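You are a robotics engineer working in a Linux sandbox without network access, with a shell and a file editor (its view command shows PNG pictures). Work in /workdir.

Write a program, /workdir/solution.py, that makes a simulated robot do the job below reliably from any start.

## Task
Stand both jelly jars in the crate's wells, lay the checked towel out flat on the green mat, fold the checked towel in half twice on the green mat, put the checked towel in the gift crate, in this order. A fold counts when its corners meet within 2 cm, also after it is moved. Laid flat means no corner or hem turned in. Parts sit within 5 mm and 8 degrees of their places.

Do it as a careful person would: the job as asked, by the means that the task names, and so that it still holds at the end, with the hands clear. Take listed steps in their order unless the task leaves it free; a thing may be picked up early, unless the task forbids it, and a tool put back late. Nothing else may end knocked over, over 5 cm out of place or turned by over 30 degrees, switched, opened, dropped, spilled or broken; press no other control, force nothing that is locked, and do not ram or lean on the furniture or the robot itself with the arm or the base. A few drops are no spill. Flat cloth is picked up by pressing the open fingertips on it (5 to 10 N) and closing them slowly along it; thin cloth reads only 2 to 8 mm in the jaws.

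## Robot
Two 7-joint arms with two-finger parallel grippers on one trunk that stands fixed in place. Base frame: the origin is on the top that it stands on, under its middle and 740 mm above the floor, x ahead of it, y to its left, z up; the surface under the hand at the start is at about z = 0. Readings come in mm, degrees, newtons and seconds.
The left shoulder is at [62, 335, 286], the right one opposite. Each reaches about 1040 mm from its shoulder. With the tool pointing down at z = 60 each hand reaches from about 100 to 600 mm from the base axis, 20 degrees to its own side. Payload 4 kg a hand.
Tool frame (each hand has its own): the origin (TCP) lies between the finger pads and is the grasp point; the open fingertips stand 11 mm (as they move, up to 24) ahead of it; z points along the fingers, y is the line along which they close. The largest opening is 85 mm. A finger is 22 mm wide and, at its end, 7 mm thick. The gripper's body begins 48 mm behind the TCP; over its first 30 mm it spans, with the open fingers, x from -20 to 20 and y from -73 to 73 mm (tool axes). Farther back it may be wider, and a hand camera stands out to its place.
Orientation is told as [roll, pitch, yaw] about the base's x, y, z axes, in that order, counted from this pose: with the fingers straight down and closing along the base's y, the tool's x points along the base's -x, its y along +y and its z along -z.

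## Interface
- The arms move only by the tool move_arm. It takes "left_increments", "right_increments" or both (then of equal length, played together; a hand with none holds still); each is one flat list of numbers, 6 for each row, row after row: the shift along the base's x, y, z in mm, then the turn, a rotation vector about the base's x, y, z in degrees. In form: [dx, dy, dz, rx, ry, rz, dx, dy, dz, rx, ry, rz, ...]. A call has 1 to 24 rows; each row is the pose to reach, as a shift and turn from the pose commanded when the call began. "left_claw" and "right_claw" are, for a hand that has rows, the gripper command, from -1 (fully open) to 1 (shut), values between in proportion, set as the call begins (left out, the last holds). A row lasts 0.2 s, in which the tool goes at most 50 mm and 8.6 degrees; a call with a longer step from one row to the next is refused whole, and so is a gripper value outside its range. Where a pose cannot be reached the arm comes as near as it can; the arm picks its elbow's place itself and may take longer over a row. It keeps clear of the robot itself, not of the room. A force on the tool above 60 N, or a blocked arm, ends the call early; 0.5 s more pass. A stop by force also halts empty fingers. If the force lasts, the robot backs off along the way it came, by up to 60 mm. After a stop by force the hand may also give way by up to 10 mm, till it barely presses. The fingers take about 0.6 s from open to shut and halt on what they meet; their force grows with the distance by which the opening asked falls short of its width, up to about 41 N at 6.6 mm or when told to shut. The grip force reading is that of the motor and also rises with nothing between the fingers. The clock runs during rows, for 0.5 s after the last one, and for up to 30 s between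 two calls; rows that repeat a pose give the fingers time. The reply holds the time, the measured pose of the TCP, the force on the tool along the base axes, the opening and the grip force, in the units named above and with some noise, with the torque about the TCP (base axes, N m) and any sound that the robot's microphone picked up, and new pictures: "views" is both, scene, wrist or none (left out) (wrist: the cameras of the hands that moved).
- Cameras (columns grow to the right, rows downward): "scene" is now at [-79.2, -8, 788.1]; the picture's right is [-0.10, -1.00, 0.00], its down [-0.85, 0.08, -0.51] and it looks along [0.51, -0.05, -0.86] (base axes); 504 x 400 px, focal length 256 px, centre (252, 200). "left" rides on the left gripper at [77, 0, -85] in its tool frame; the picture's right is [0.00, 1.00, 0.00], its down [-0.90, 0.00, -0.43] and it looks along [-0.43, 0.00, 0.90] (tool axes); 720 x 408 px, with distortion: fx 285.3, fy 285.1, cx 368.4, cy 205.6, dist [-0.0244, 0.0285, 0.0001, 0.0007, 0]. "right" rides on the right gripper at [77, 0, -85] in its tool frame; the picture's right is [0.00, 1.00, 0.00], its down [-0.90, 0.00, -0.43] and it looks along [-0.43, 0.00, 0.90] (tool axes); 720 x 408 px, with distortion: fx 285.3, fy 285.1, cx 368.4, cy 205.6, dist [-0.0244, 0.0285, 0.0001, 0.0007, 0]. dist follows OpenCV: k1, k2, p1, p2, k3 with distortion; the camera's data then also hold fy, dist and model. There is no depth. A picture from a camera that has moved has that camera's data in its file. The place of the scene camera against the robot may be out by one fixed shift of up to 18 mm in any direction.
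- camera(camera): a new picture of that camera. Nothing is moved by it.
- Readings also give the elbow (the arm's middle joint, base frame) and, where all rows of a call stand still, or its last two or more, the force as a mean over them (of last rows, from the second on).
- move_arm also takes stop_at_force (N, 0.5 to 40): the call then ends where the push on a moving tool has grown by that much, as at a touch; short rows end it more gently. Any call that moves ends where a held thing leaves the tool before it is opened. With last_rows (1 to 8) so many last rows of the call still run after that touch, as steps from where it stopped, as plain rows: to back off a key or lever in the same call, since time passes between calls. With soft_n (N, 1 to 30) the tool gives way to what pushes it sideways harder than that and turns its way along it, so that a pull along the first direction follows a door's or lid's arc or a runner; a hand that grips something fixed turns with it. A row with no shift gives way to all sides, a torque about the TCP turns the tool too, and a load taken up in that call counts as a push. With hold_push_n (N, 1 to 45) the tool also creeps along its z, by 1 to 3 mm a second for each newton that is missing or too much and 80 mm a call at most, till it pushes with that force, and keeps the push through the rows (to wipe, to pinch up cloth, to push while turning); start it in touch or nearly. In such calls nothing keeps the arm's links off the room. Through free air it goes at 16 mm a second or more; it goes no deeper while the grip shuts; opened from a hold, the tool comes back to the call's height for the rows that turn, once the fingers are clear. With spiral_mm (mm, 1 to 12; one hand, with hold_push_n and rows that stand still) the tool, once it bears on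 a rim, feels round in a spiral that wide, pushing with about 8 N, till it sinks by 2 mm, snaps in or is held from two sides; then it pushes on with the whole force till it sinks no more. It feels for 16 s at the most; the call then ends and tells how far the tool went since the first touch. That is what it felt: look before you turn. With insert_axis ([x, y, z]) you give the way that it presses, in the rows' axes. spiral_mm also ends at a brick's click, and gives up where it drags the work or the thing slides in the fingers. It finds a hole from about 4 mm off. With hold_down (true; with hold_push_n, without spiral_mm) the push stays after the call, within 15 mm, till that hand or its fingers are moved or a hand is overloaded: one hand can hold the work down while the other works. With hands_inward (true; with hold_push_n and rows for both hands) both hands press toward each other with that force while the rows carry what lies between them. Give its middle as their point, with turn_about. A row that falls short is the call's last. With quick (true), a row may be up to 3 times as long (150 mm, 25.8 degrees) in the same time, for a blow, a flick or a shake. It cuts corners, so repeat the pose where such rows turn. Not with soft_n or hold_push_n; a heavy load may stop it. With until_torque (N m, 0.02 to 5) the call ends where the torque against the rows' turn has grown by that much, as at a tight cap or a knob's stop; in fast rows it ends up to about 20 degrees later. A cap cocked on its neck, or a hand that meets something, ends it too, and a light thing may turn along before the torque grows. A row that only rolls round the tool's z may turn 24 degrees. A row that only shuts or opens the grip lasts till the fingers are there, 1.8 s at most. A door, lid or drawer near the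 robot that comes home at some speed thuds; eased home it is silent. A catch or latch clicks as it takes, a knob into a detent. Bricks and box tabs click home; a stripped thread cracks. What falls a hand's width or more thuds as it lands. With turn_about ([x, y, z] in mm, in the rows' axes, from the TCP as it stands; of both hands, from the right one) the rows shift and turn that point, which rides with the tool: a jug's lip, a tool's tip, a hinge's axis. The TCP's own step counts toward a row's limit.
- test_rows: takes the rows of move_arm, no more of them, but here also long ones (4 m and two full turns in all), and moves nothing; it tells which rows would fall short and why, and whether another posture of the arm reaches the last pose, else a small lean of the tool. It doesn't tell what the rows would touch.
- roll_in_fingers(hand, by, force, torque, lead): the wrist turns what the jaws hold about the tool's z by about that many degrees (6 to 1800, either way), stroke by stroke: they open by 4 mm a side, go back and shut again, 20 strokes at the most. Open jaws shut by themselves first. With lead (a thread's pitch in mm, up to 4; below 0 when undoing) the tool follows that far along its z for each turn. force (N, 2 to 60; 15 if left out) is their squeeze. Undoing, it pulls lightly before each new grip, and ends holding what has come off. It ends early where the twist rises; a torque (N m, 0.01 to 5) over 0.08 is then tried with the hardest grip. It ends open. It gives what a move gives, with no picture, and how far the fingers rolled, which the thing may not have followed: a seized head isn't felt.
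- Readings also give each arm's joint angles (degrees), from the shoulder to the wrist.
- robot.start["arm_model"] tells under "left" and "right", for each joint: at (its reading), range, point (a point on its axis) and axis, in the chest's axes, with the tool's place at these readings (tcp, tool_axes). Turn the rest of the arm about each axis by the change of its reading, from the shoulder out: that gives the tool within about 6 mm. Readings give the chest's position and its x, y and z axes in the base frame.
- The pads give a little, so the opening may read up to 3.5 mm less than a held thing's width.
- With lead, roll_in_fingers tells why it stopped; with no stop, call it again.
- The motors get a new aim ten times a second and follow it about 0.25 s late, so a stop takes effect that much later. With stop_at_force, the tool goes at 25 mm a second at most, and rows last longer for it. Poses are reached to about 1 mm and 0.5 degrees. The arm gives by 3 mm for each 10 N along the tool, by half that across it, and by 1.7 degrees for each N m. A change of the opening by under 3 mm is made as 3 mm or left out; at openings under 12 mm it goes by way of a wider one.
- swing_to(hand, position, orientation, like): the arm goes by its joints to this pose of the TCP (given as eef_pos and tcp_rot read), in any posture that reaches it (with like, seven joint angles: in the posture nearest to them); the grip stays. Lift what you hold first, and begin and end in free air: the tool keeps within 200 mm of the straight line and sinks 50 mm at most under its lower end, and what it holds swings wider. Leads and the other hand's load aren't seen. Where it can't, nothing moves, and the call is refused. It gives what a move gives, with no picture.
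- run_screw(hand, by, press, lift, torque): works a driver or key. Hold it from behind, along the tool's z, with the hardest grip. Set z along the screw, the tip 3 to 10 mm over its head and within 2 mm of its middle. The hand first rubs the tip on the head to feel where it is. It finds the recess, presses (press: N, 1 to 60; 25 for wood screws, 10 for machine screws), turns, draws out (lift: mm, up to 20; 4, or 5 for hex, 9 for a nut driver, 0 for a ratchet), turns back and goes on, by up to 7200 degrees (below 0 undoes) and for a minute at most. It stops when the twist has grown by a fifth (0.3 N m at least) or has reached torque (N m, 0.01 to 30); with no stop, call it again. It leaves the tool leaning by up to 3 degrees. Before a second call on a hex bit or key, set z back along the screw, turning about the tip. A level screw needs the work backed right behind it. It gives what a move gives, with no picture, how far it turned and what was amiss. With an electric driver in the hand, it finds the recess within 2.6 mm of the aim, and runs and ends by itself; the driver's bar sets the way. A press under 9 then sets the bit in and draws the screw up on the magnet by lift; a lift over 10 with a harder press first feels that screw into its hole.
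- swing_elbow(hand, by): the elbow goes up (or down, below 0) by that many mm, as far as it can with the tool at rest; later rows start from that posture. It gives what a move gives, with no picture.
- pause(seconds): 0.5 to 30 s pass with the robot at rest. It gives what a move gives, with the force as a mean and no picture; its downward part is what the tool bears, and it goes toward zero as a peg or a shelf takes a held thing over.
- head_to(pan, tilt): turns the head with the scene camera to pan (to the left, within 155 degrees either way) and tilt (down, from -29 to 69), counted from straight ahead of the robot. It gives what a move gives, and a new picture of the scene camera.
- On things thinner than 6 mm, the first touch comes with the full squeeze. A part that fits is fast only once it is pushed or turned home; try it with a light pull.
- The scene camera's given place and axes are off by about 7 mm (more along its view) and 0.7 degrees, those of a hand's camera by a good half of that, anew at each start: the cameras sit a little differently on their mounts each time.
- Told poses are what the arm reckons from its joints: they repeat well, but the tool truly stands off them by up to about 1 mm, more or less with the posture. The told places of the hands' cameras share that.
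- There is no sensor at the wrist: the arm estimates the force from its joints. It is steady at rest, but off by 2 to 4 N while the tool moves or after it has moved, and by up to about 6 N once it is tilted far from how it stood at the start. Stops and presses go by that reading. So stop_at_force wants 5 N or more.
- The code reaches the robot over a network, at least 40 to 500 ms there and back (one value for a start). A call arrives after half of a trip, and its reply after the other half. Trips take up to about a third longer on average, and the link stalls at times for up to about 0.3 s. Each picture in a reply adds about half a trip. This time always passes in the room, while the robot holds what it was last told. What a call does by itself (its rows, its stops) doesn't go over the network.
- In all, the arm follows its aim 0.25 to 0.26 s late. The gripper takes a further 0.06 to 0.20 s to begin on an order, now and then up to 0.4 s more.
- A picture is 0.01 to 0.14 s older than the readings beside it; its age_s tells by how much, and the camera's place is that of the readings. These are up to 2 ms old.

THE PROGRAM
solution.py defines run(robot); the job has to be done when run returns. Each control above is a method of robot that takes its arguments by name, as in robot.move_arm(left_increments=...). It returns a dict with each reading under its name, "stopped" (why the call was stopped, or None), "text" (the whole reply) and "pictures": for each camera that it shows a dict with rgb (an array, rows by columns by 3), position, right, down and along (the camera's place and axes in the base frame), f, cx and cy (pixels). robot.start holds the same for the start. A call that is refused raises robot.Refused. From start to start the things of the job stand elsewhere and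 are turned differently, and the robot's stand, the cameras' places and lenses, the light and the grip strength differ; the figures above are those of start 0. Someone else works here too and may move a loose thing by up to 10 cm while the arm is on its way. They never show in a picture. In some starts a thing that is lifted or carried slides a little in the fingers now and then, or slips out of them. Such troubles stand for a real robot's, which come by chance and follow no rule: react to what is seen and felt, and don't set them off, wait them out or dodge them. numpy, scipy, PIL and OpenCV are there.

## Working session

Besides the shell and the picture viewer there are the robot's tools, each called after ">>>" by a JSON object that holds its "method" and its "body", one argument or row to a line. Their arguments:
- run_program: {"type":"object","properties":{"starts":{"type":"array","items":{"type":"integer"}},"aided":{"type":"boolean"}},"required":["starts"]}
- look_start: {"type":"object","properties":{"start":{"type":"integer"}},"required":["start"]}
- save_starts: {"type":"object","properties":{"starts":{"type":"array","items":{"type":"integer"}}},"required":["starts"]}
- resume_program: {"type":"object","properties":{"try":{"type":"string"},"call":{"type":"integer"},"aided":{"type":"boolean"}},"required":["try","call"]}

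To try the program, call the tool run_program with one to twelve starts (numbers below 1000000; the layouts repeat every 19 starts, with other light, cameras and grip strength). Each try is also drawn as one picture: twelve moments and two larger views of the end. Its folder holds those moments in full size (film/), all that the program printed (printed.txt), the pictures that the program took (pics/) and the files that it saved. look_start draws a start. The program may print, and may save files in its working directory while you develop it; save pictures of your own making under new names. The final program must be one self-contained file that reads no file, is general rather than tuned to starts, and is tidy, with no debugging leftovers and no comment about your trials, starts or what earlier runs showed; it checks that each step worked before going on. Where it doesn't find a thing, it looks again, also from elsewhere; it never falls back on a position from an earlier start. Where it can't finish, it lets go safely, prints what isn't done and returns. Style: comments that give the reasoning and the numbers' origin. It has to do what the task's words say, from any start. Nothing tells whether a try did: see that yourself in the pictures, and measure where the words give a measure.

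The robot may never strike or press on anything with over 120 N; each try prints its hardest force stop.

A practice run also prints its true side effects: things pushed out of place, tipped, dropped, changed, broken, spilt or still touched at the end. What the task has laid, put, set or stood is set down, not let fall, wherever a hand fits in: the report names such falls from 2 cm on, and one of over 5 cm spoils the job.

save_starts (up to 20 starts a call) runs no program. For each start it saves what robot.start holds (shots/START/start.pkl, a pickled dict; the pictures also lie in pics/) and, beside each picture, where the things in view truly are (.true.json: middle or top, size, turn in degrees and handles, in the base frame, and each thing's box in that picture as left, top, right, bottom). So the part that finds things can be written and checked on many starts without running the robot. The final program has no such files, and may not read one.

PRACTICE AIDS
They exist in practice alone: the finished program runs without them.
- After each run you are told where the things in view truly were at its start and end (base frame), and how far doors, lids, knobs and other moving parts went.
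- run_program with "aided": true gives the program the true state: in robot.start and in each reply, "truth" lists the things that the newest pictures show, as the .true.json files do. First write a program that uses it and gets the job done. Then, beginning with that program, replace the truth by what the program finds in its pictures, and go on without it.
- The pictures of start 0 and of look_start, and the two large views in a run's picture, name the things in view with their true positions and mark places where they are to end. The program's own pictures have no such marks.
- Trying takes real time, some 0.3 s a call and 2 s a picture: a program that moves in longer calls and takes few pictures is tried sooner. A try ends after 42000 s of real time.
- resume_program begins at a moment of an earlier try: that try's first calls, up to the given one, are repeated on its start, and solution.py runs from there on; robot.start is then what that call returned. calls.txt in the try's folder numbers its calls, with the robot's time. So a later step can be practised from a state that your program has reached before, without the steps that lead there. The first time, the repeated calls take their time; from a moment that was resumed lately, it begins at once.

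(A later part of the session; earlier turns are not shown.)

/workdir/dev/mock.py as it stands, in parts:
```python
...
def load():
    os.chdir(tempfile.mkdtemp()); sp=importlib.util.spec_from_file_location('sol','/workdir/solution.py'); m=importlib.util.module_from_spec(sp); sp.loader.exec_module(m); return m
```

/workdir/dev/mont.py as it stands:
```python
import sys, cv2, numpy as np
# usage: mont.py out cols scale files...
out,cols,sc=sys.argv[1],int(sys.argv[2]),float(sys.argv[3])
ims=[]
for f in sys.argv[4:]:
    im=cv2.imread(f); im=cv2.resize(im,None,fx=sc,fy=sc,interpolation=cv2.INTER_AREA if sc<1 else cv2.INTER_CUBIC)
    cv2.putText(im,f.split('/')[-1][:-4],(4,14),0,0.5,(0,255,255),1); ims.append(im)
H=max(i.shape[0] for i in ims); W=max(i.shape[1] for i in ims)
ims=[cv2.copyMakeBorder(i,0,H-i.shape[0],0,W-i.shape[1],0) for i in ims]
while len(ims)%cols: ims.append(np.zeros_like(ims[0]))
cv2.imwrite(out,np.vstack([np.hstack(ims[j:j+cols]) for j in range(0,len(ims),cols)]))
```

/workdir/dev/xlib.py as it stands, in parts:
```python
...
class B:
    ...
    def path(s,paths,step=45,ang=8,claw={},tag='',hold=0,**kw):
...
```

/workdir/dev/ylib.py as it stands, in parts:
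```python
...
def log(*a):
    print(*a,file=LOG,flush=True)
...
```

View /workdir/view/a.png

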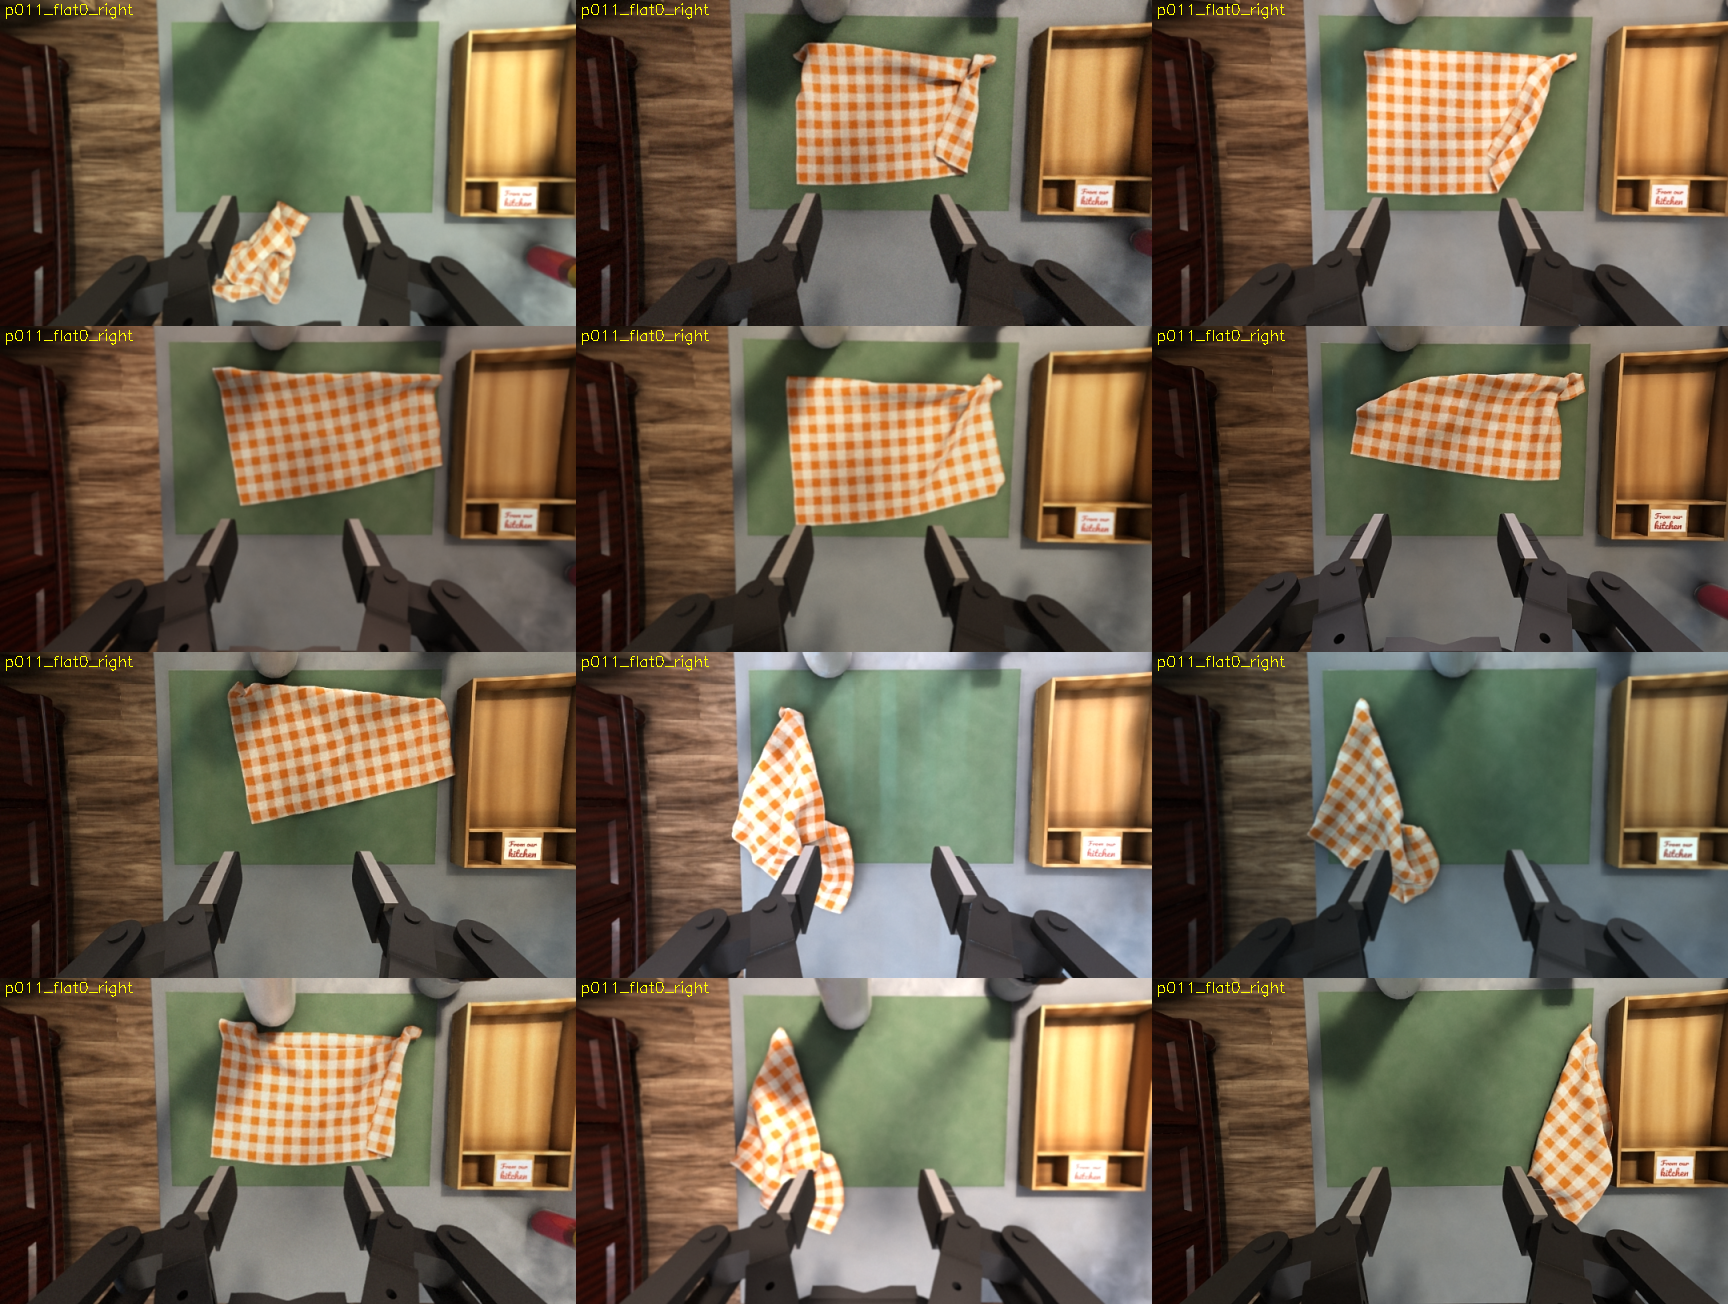

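View /workdir/view/b.png

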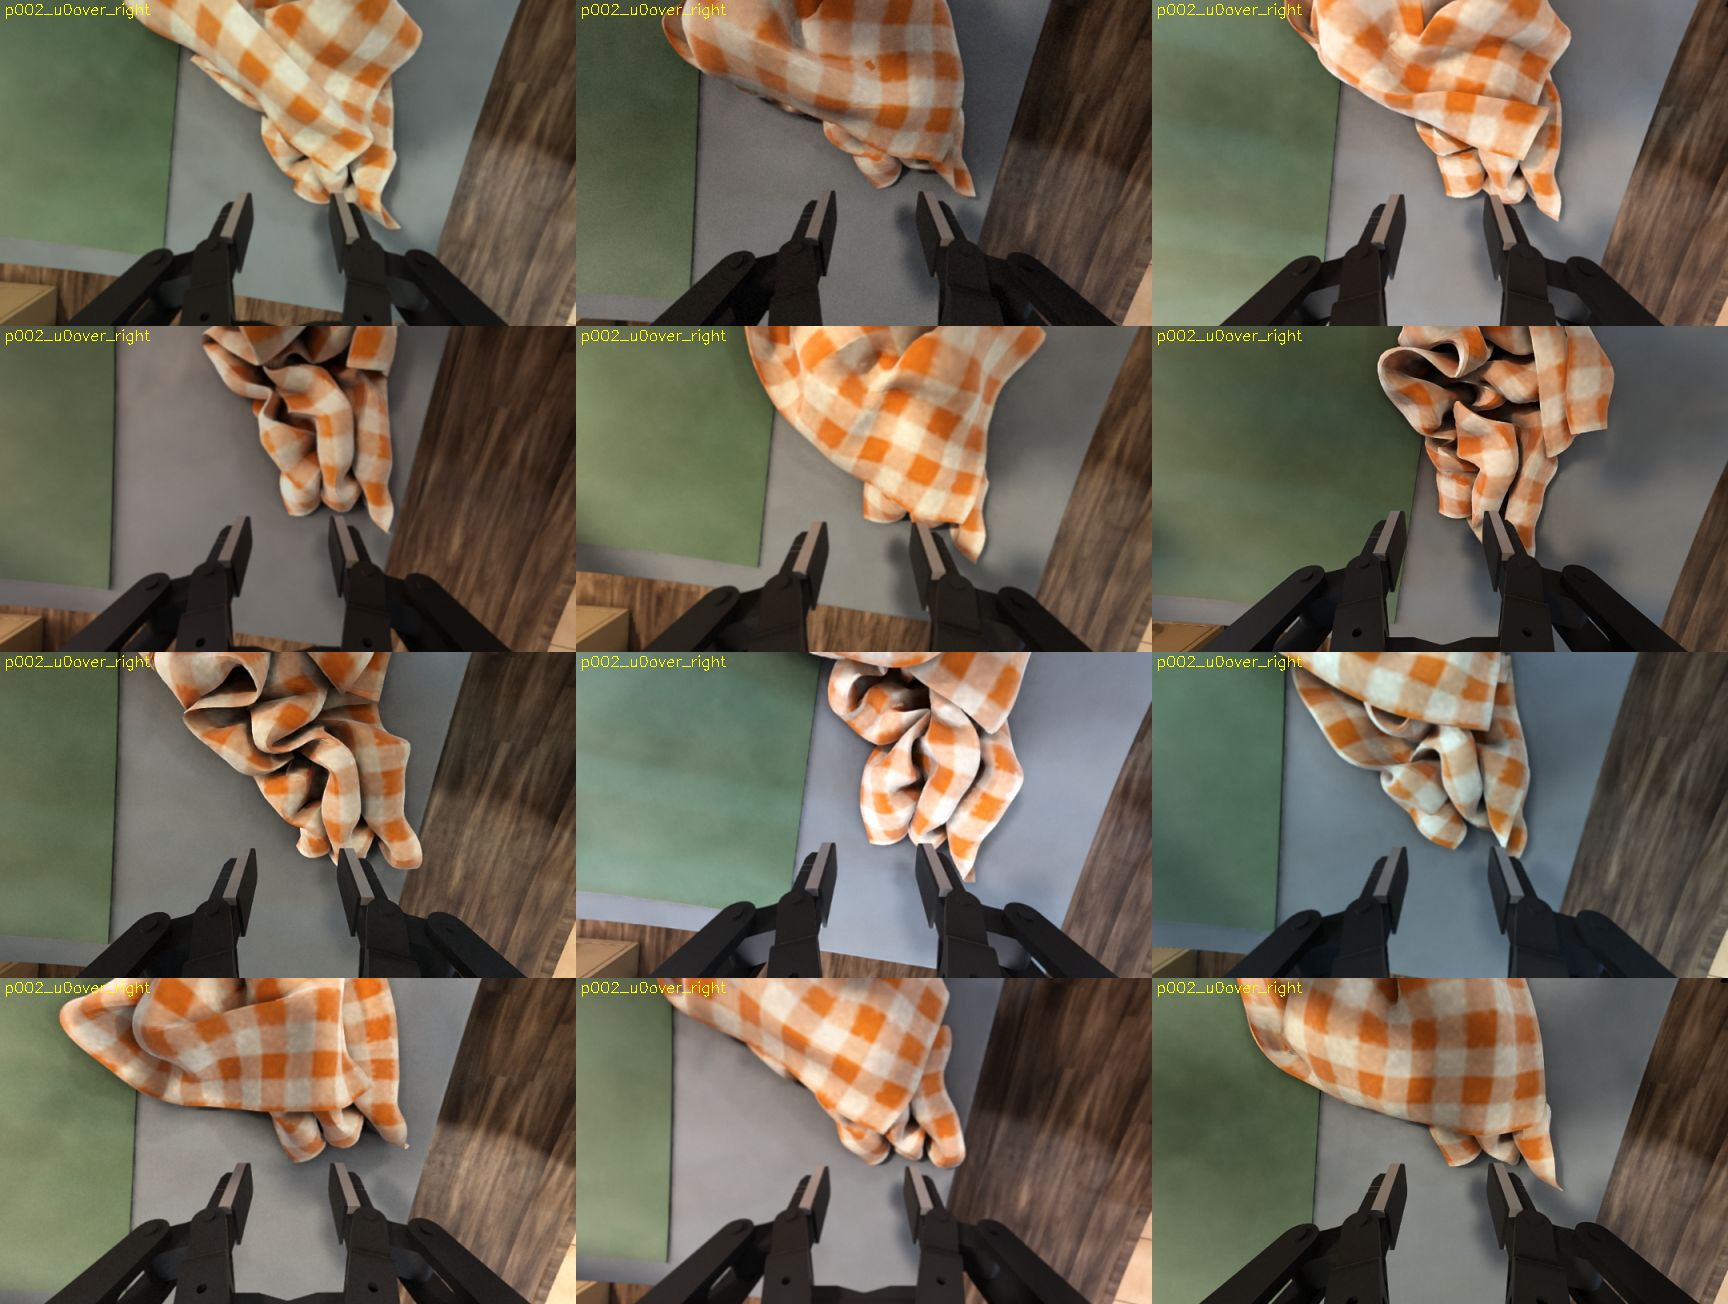

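```bash
cd /workdir && for k in $(seq 0 18); do python - <<E
import json
t=json.load(open('shots/$k/pics/000_scene.true.json'))['things']
print($k,[x['top'][:2] for x in t if x['name']=='green mat'],[x['own_corners'] for x in t if 'towel' in x['name']])
E
done; grep -h SHORT runs/005_start*/log.txt | cut -c1-330 | head -40; python -c "
import pickle;s=pickle.load(open('shots/0/start.pkl','rb'));print(s['arm_model']); print(s.keys())"
```

```text
0 [[285.0, -220.0]] [[[684.0, -408.0, 25.0], [593.0, -399.0, 1.0], [488.0, -209.0, 1.0], [617.0, -369.0, 46.0]]]
1 [[285.0, -220.0]] [[[711.0, -332.0, 23.0], [637.0, -345.0, 1.0], [519.0, -190.0, 2.0], [674.0, -308.0, 37.0]]]
2 [[285.0, -220.0]] [[[690.0, -415.0, 14.0], [601.0, -389.0, 12.0], [572.0, -209.0, 4.0], [649.0, -346.0, 46.0]]]
3 [[285.0, -220.0]] [[[678.0, -309.0, 15.0], [581.0, -306.0, 11.0], [468.0, -123.0, 3.0], [620.0, -260.0, 58.0]]]
4 [[285.0, -270.0]] [[[726.0, -433.0, 18.0], [639.0, -435.0, 1.0], [592.0, -214.0, 1.0], [697.0, -307.0, 3.0]]]
5 [[285.0, -220.0]] [[[662.0, -442.0, 20.0], [566.0, -426.0, 1.0], [465.0, -234.0, 9.0], [634.0, -407.0, 37.0]]]
6 [[285.0, -220.0]] [[[584.0, -413.0, 12.0], [505.0, -369.0, 3.0], [470.0, -180.0, 3.0], [581.0, -290.0, 43.0]]]
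7 [[285.0, -270.0]] [[[735.0, -411.0, 16.0], [636.0, -414.0, 5.0], [522.0, -248.0, 1.0], [665.0, -242.0, 24.0]]]
8 [[285.0, -320.0]] [[[696.0, -443.0, 1.0], [609.0, -446.0, 1.0], [575.0, -245.0, 1.0], [663.0, -223.0, 1.0]]]
9 [[285.0, -220.0]] [[[637.0, -416.0, 14.0], [543.0, -401.0, 1.0], [442.0, -173.0, 3.0], [610.0, -253.0, 54.0]]]
10 [[285.0, -320.0]] [[[683.0, -474.0, 15.0], [629.0, -474.0, 19.0], [497.0, -275.0, 1.0], [633.0, -388.0, 48.0]]]
11 [[235.0, -270.0]] [[[663.0, -339.0, 12.0], [572.0, -373.0, 1.0], [395.0, -270.0, 3.0], [617.0, -300.0, 25.0]]]
12 [[285.0, -220.0]] [[[594.0, -391.0, 25.0], [531.0, -359.0, 6.0], [516.0, -159.0, 1.0], [619.0, -147.0, 1.0]]]
13 [[285.0, -220.0]] [[[677.0, -310.0, 22.0], [586.0, -331.0, 1.0], [494.0, -194.0, 70.0], [634.0, -262.0, 36.0]]]
14 [[235.0, -270.0]] [[[688.0, -391.0, 6.0], [610.0, -407.0, 1.0], [472.0, -226.0, 1.0], [613.0, -372.0, 38.0]]]
15 [[285.0, -220.0]] [[[684.0, -287.0, 26.0], [595.0, -287.0, 11.0], [426.0, -150.0, 3.0], [649.0, -240.0, 39.0]]]
16 [[235.0, -270.0]] [[[625.0, -412.0, 1.0], [514.0, -468.0, 1.0], [469.0, -250.0, 1.0], [627.0, -359.0, 1.0]]]
17 [[285.0, -220.0]] [[[674.0, -366.0, 1.0], [570.0, -378.0, 17.0], [488.0, -241.0, 48.0], [652.0, -345.0, 38.0]]]
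18 [[285.0, -220.0]] [[[660.0, -450.0, 19.0], [568.0, -422.0, 4.0], [536.0, -258.0, 1.0], [565.0, -369.0, 61.0]]]
   SHORT left [ 0.1 -0.3 -6.9 -0.2 -0.1 -0.1] head pan, tilt: [-5.7, 59.0]
   SHORT left [-3.1 16.2 -1.9 -1.1  0.6  0.1] head pan, tilt: [-5.7, 59.0]
   SHORT left [ 1.4  6.8 -4.2 -0.2 -0.4  1.4] head pan, tilt: [-5.7, 59.0]
   SHORT right [ 2.6 -9.7  1.3 -0.5  0.4 -2. ] head pan, tilt: [-5.7, 59.0]
   SHORT right [  3.  -17.1   1.1  -1.8  -0.2  -3.1] head pan, tilt: [-5.7, 59.0]
   SHORT left [-1.9  3.  -5.2  0.   0.3 -0.5] stops so far: 1
   SHORT left [ 0.1  1.7 -8.5 -0.2 -0.1 -0.3] head pan, tilt: [-3.5, 53.5]
   SHORT left [-23.2 168.9  21.3  17.7  12.4   2.8] head pan, tilt: [-14.8, 59.3]
   SHORT right [76.2 62.5 47.7 58.7  0.6 -1.2] head pan, tilt: [-14.8, 59.3]
   SHORT left [-22.4 162.7 144.6  16.6  11.5   3. ] head pan, tilt: [-14.8, 59.3]
   SHORT right [ 67.   54.5 155.8  51.5   0.6  -1.1] head pan, tilt: [-14.8, 59.3]
   SHORT left [-22.4 157.5 190.6  16.1  11.1   3.3] head pan, tilt: [-14.8, 59.3]
   SHORT right [ 58.3  47.9 185.8  45.1   0.6  -1.1] head pan, tilt: [-14.8, 59.3]
   SHORT left [ -50.8 -182.6 -165.6   15.   -25.2  -14.1] head pan, tilt: [-14.8, 59.3]
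   SHORT right [-292.1  -24.4 -169.1   38.4   20.    33.3] head pan, tilt: [-14.8, 59.3]
   SHORT left [-23.5 172.9  22.1  17.7  12.4   2.7] head pan, tilt: [-14.8, 59.3]
   SHORT right [75.7 63.1 48.3 58.3  1.  -1.3] head pan, tilt: [-14.8, 59.3]
   SHORT left [-22.7 167.3 145.1  16.8  11.6   2.9] head pan, tilt: [-14.8, 59.3]
   SHORT right [ 65.9  55.3 155.3  50.9   0.7  -1.2] head pan, tilt: [-14.8, 59.3]
   SHORT left [-22.  161.5 191.2  16.1  11.1   3.1] head pan, tilt: [-14.8, 59.3]
   SHORT right [ 58.   49.  185.8  44.8   0.6  -1. ] head pan, tilt: [-14.8, 59.3]
   SHORT left [ -52.8 -178.8 -162.4   15.   -23.8  -13.9] head pan, tilt: [-14.8, 59.3]
   SHORT right [-291.9  -27.2 -170.3   37.1   19.8   33.2] head pan, tilt: [-14.8, 59.3]
   SHORT left [-3.3  0.5 -5.  -0.1  0.2 -0.2] head pan, tilt: [-14.6, 61.3]
   SHORT left [ 42.4  20.9  10.9 -13.6  -0.2  -0.2] head pan, tilt: [-14.6, 61.3]
   SHORT right [53.1 28.1 32.2 32.8 13.1  6.9] head pan, tilt: [-14.6, 61.3]
   SHORT left [ 33.3  17.5 113.1 -11.   -0.1  -0.2] head pan, tilt: [-14.6, 61.3]
   SHORT right [ 53.   28.  162.2  32.8  13.2   6.8] head pan, tilt: [-14.6, 61.3]
   SHORT left [ 29.   14.8 149.4  -9.6  -0.2  -0.2] head pan, tilt: [-14.6, 61.3]
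   SHORT right [ 47.1  25.3 191.6  28.9  11.3   6.2] head pan, tilt: [-14.6, 61.3]
   SHORT left [-299.4   32.9 -217.4   -7.5   -0.1  -10.2] head pan, tilt: [-14.6, 61.3]
   SHORT right [-294.5   26.2 -170.9   25.9  -23.     5.5] head pan, tilt: [-14.6, 61.3]
   SHORT left [ 42.8  21.5  10.9 -13.7   0.   -0.1] head pan, tilt: [-14.6, 61.3]
   SHORT right [45.7 24.4 28.7 28.3 11.1  5.9] head pan, tilt: [-14.6, 61.3]
   SHORT left [ 34.   17.7 112.8 -10.9   0.1  -0. ] head pan, tilt: [-14.6, 61.3]
   SHORT right [ 45.6  23.7 159.1  28.3  11.2   5.8] head pan, tilt: [-14.6, 61.3]
   SHORT left [ 29.2  14.8 149.1  -9.4   0.1   0.1] head pan, tilt: [-14.6, 61.3]
   SHORT right [ 44.9  23.6 207.8  27.8  11.    6.2] head pan, tilt: [-14.6, 61.3]
   SHORT left [-305.7   29.9 -215.2   -5.7    0.1  -10. ] head pan, tilt: [-14.6, 61.3]
   SHORT right [-300.    22.4 -159.3   23.2  -24.4    4.7] head pan, tilt: [-14.6, 61.3]
{'left': {'at': [25.11, 13.34, -18.42, 85.86, 4.21, 81.47, 136.32], 'range': [[-175.0, 175.0], [-126.0, 126.0], [-175.0, 175.0], [2.0, 145.0], [-175.0, 175.0], [-117.0, 117.0], [-175.0, 175.0]], 'point': [[60.0, 330.0, -128.3], [62.3, 334.9, 0.0], [108.9, 320.0, 204.7], [148.6, 294.8, 409.9], [293.3, 147.8, 379.5], [368.9, 75.3, 363.8], [368.8, 75.1, 196.3]], 'axis': [[0.0, 0.0, -1.0], [0.4243, 0.9055, 0.0], [0.209, -0.0979, 0.973], [0.681, 0.7287, -0.0729], [0.7151, -0.6831, -0.1482], [0.6907, 0.7231, -0.0003], [-0.0001, -0.0003, -1.0]], 'slides': [False, False, False, False, False, False, False], 'tcp': [368.8, 75.0, 54.3], 'tool_axes': [[-1.0, 0.0002, 0.0001], [0.0002, 1.0, -0.0003], [-0.0001, -0.0003, -1.0]]}, 'right': {'at': [-31.17, 39.61, -62.98, 81.19, 35.17, 80.27, 147.97], 'range': [[-175.0, 175.0], [-126.0, 126.0], [-175.0, 175.0], [2.0, 145.0], [-175.0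, 175.0], [-117.0, 117.0], [-175.0, 175.0]], 'point': [[60.0, -330.0, -128.3], [57.2, -334.6, 0.0], [168.7, -409.5, 162.1], [281.2, -474.1, 327.8], [453.0, -360.2, 296.4], [541.4, -304.6, 278.6], [541.4, -304.4, 111.1]], 'axis': [[0.0, 0.0, 1.0], [0.5176, 0.8557, 0.0], [-0.5455, 0.3299, -0.7705], [-0.3521, 0.744, 0.5679], [-0.8351, -0.5237, 0.1683], [-0.5312, 0.8472, 0.0001], [-0.0006, -0.0004, 1.0]], 'slides': [False, False, False, False, False, False, False], 'tcp': [541.5, -304.4, -30.9], 'tool_axes': [[-1.0, -0.001, -0.0006], [-0.001, 1.0, 0.0004], [0.0006, 0.0004, -1.0]]}}
dict_keys(['stopped', 'text', 'time', 'left_eef_pos', 'left_tcp_rot', 'left_contact_force', 'left_torque', 'left_grip_width', 'left_grasp_force', 'left_joint angles', 'left_elbow', 'right_eef_pos', 'right_tcp_rot', 'right_contact_force', 'right_torque', 'right_grip_width', 'right_grasp_force', 'right_joint angles', 'right_elbow', 'chest position', 'chest axes', 'head pan, tilt', 'pictures', 'arm_model'])
```

```bash
cd /workdir && python dev/mont.py view/a.png 3 0.9 runs/005_start3/p016_u1shut_{left,right}.png runs/005_start3/p020_lay_scene.png runs/005_start3/p020_lay_{left,right}.png runs/005_start3/p022_flat1_right.png runs/005_start3/p021_open_{left,right}.png runs/005_start3/p033_flat2_right.png runs/005_start3/p032_open_{left,right}.png runs/005_start3/p030_shake_scene.png; cat runs/005_start3/calls.txt | cut -c1-200 | head -12; ls runs/005_start3/film
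```

```text
1 4.0 s move_arm
2 6.4 s move_arm
3 8.3 s move_arm
4 10.0 s move_arm
5 12.0 s move_arm
6 14.6 s move_arm
7 17.4 s move_arm
8 20.5 s move_arm
9 24.6 s move_arm
10 27.2 s move_arm
11 31.9 s move_arm
12 36.3 s move_arm
00_0s.png
01_12s.png
02_17s.png
03_25s.png
04_38s.png
05_48s.png
06_54s.png
07_64s.png
08_74s.png
09_79s.png
10_86s.png
11_92s.png
```

View /workdir/view/a.png

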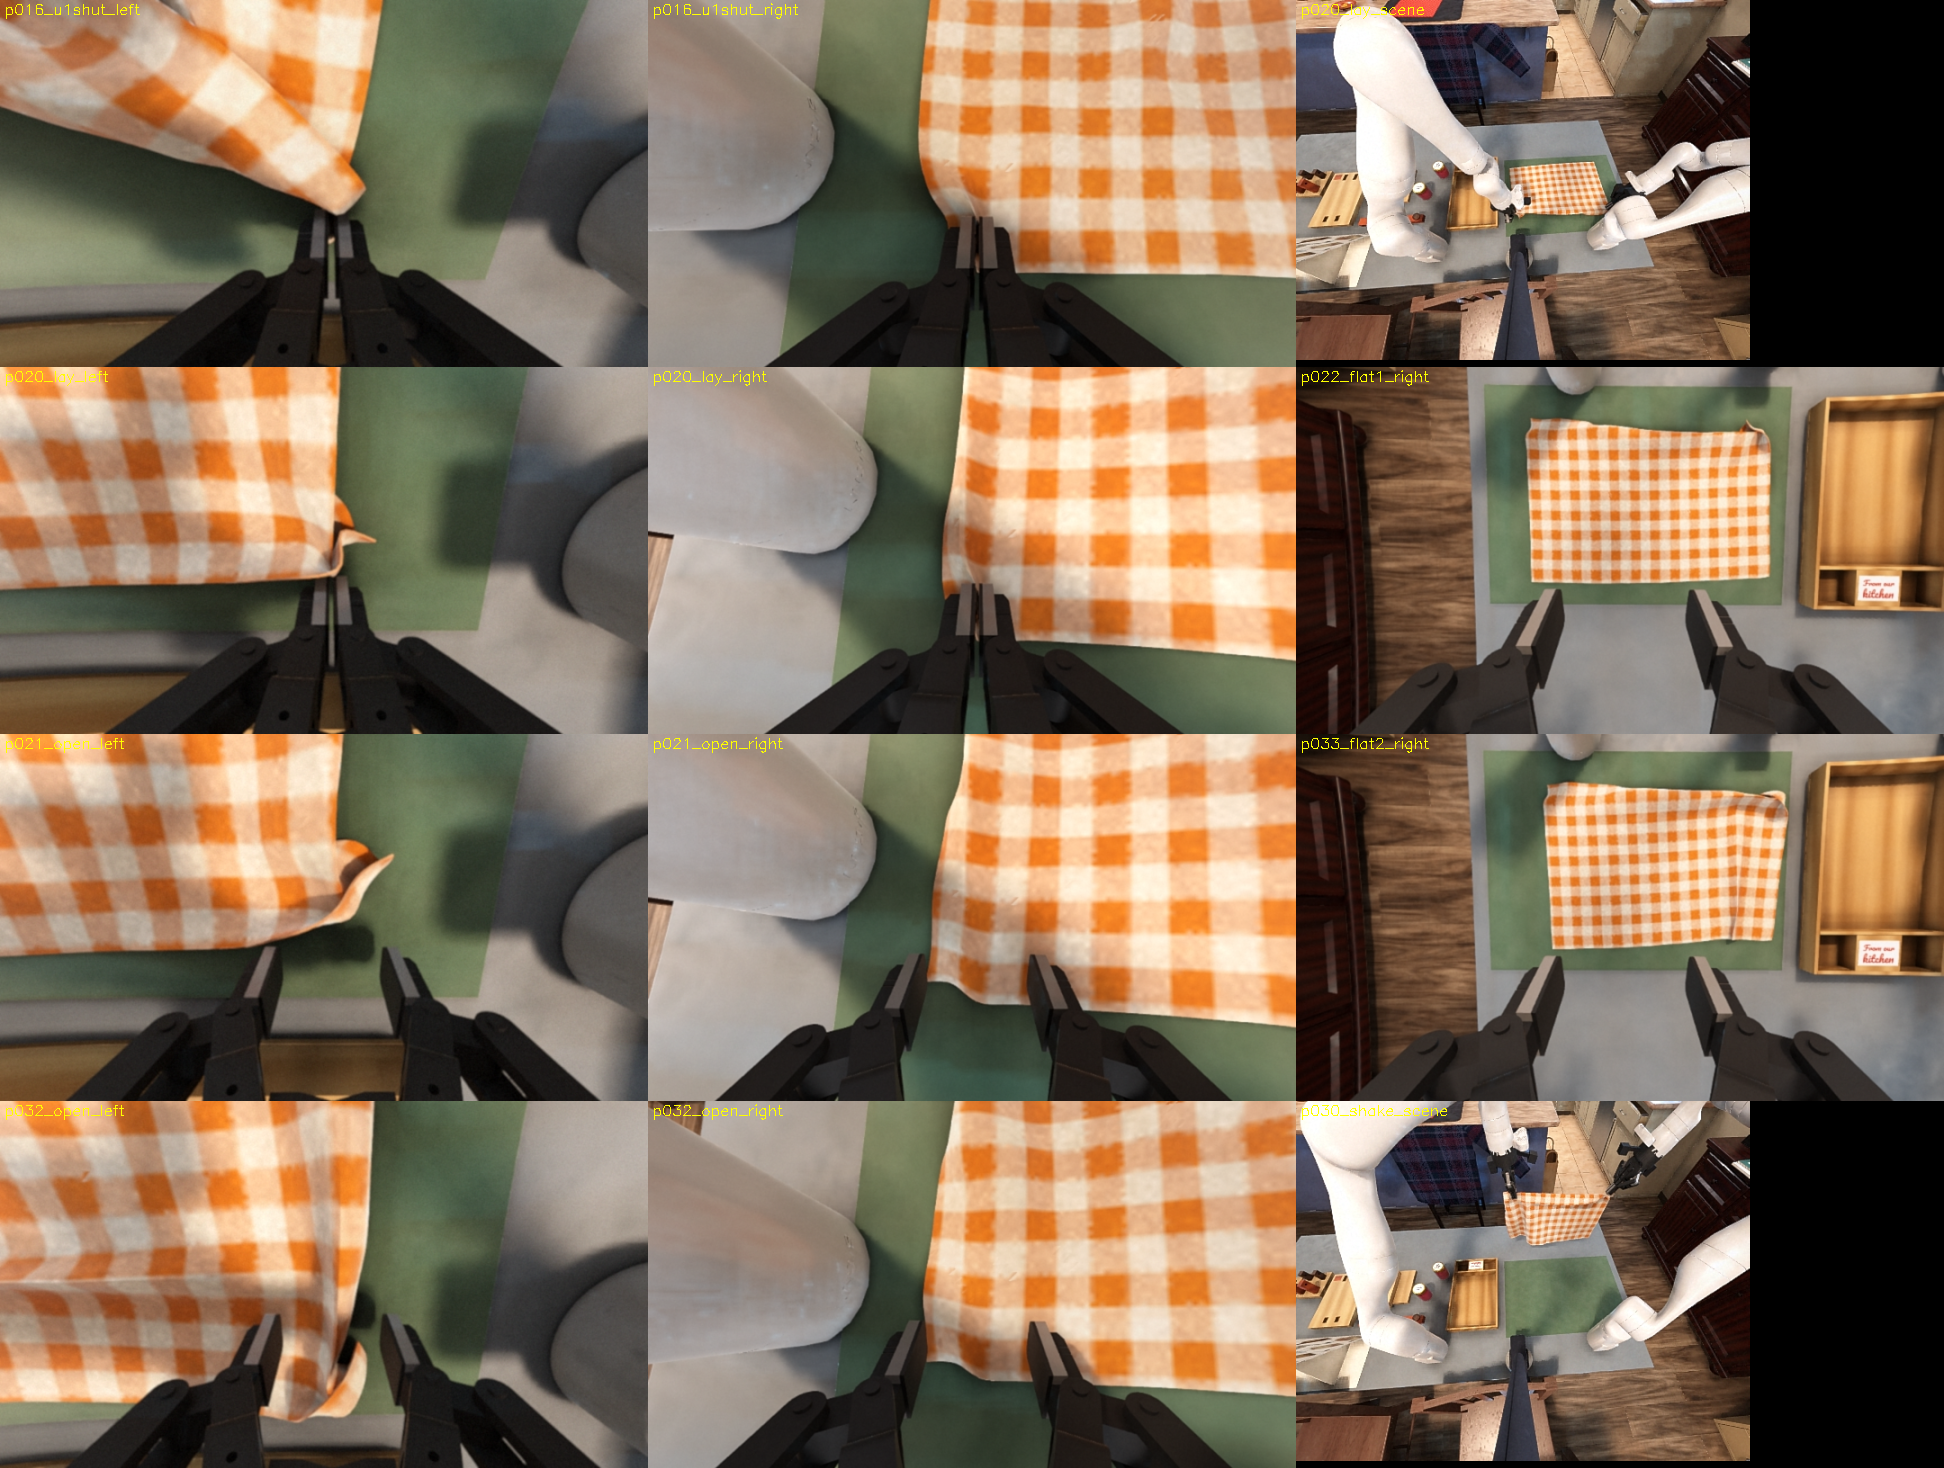

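```bash
cd /workdir && cat > dev/vl.py <<'E'
import json, cv2, numpy as np, glob
def load(png):
    j=json.load(open(png[:-4]+'.json')); cam=j.get('cam',j); p=dict(cam); p['rgb']=cv2.imread(png)[...,::-1].copy()
    return p,{t['name']+('_top' if t['name']=='gift crate' and 'top' in t else ''):t for t in (j.get('truth') or [])}
def project(p,X):
    R=np.array([p['right'],p['down'],p['along']]); c=(X-np.array(p['position']))@R.T
    x,y=c[...,0]/c[...,2],c[...,1]/c[...,2]; k=p.get('dist') or [0]*5; r=x*x+y*y; g=1+k[0]*r+k[1]*r*r+k[4]*r**3
    u=x*g+2*k[2]*x*y+k[3]*(r+2*x*x); v=y*g+k[2]*(r+2*y*y)+2*k[3]*x*y
    return np.stack([p['f']*u+p['cx'],p.get('fy',p['f'])*v+p['cy']],-1)
def rect(p,x0,x1,y0,y1,z,res=1.):
    xs=np.arange(x1,x0,-res); ys=np.arange(y1,y0,-res); X=np.stack(np.broadcast_arrays(xs[:,None],ys[None],z),-1).astype(float)
    uv=project(p,X).astype(np.float32); return cv2.remap(p['rgb'],uv[...,0],uv[...,1],cv2.INTER_CUBIC)
E
cat runs/005_start3/p022_flat1_right.json | cut -c1-900; python - <<'E'
import sys; sys.path.insert(0,'dev')
from vl import *
p,t=load('runs/005_start3/p022_flat1_right.png')
im=rect(p,140,500,-450,70,3,1/3.)
cv2.imwrite('view/a.png',im[...,::-1])
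E
```

```text
{"cam": {"position": [354.8, -239.7, 470.5], "right": [0.0003, 1.0, 0.0022], "down": [0.9983, -0.0005, 0.0583], "along": [0.0583, 0.0021, -0.9983], "f": 285.3, "cx": 368.4, "cy": 205.6, "fy": 285.1, "dist": [-0.0244, 0.0285, 0.0001, 0.0007, 0.0], "model": "radial", "age_s": 0.049}, "truth": [{"name": "cactus jelly jar", "centre": [414.0, 348.0, 41.0], "size": [56.0, 56.0, 82.0], "yaw": -21.0, "tilt": 0, "foot_top_z": [0.0, 82.0]}, {"name": "cactus jelly jar", "centre": [305.0, 411.0, 41.0], "size": [56.0, 56.0, 82.0], "yaw": -103.0, "tilt": 0, "foot_top_z": [0.0, 82.0]}, {"name": "checked towel", "centre": [291.0, -198.0, 5.0], "corners": [[438.0, -412.0, 3.0], [426.0, 23.0, 3.0], [171.0, -5.0, 16.0], [148.0, -409.0, 3.0]], "top_z": 30.0, "own_corners": [[438.0, -412.0, 3.0], [148.0, -409.0, 3.0], [155.0, -36.0, 20.0], [426.0, 23.0, 3.0]], "lies_open": 0.92}, {"name": "green mat", "top":
```

View /workdir/view/a.png

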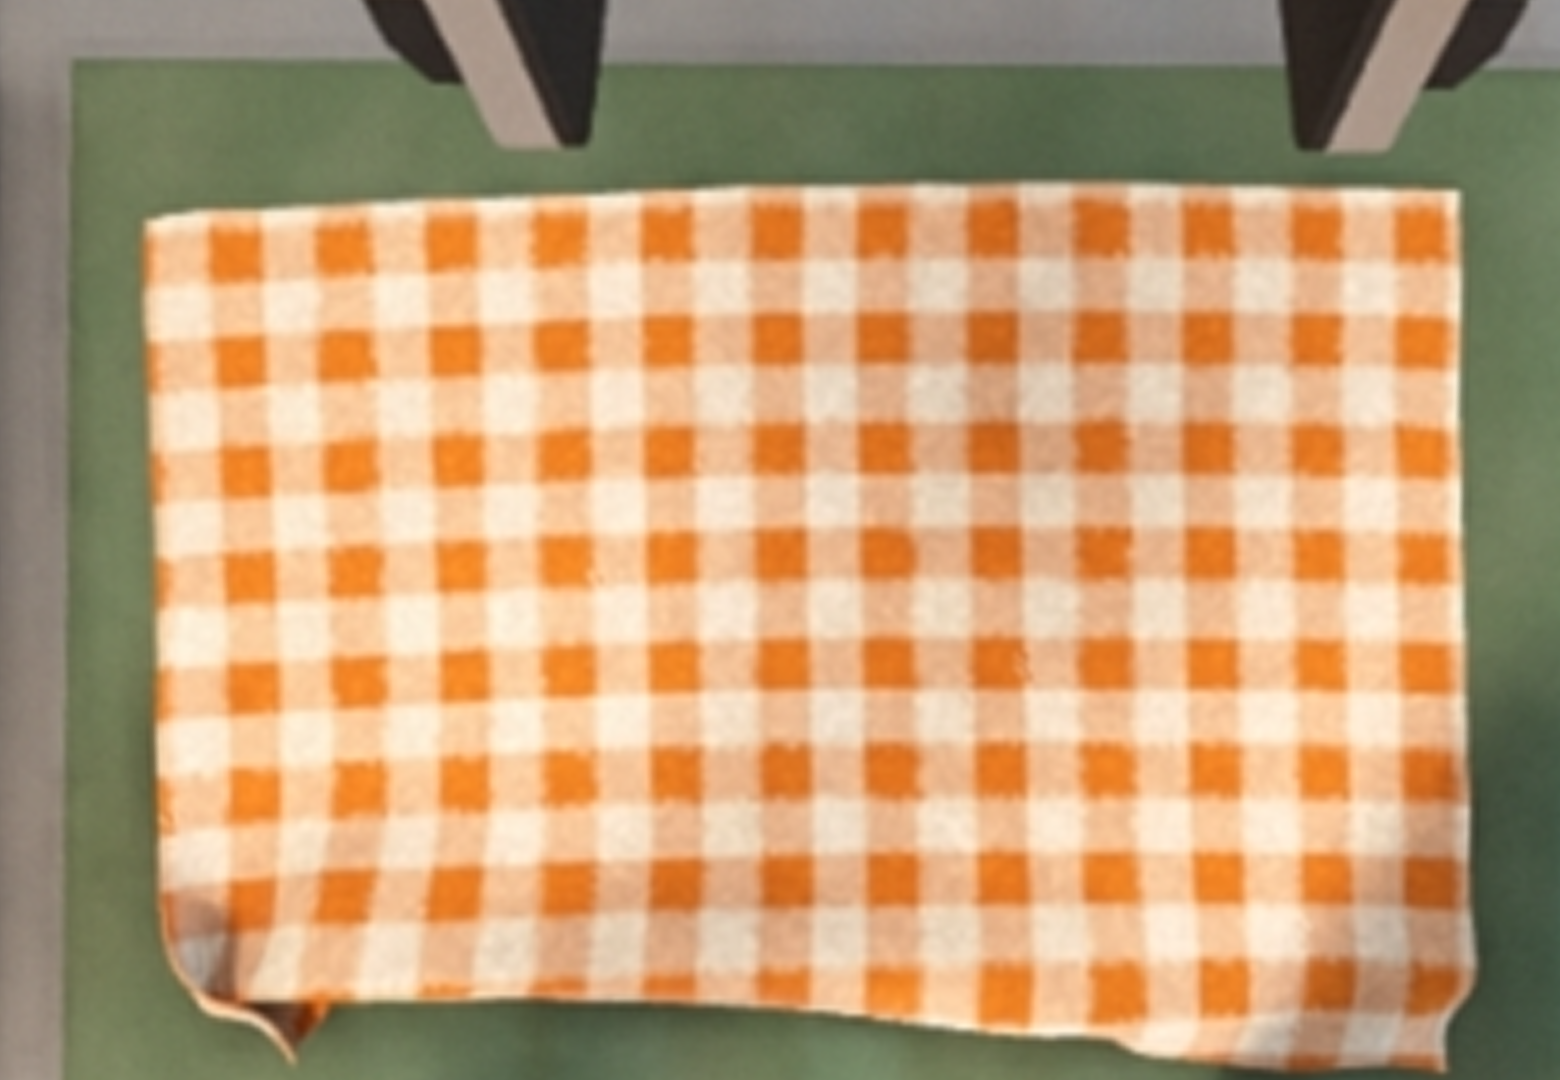

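```bash
cd /workdir && python - <<'E'
import sys; sys.path.insert(0,'dev')
from vl import *
rows=[]
for k in (0,1,3,4,5,6,7,9,10,11,14,15):
    p,t=load(sorted(glob.glob(f'runs/005_start{k}/*flat0_right.png'))[0])
    im=rect(p,50,780,-700,330,3,2.5); f=np.log(cv2.GaussianBlur(im.astype(np.float32),(0,0),0.6)+6)
    a=f[...,0]-f[...,1]; b=f[...,1]-f[...,2]
    g=lambda v,lo,hi: cv2.applyColorMap(np.clip((v-lo)/(hi-lo)*255,0,255).astype(np.uint8),cv2.COLORMAP_TURBO)
    rows.append(np.hstack([im[...,::-1],g(a,-.4,.8),g(b,-.3,1.2),g(f[...,0],3.5,5.6)]))
cv2.imwrite('view/a.png',np.vstack(rows[:6])); cv2.imwrite('view/b.png',np.vstack(rows[6:]))
E
```

```text
(no output)
```

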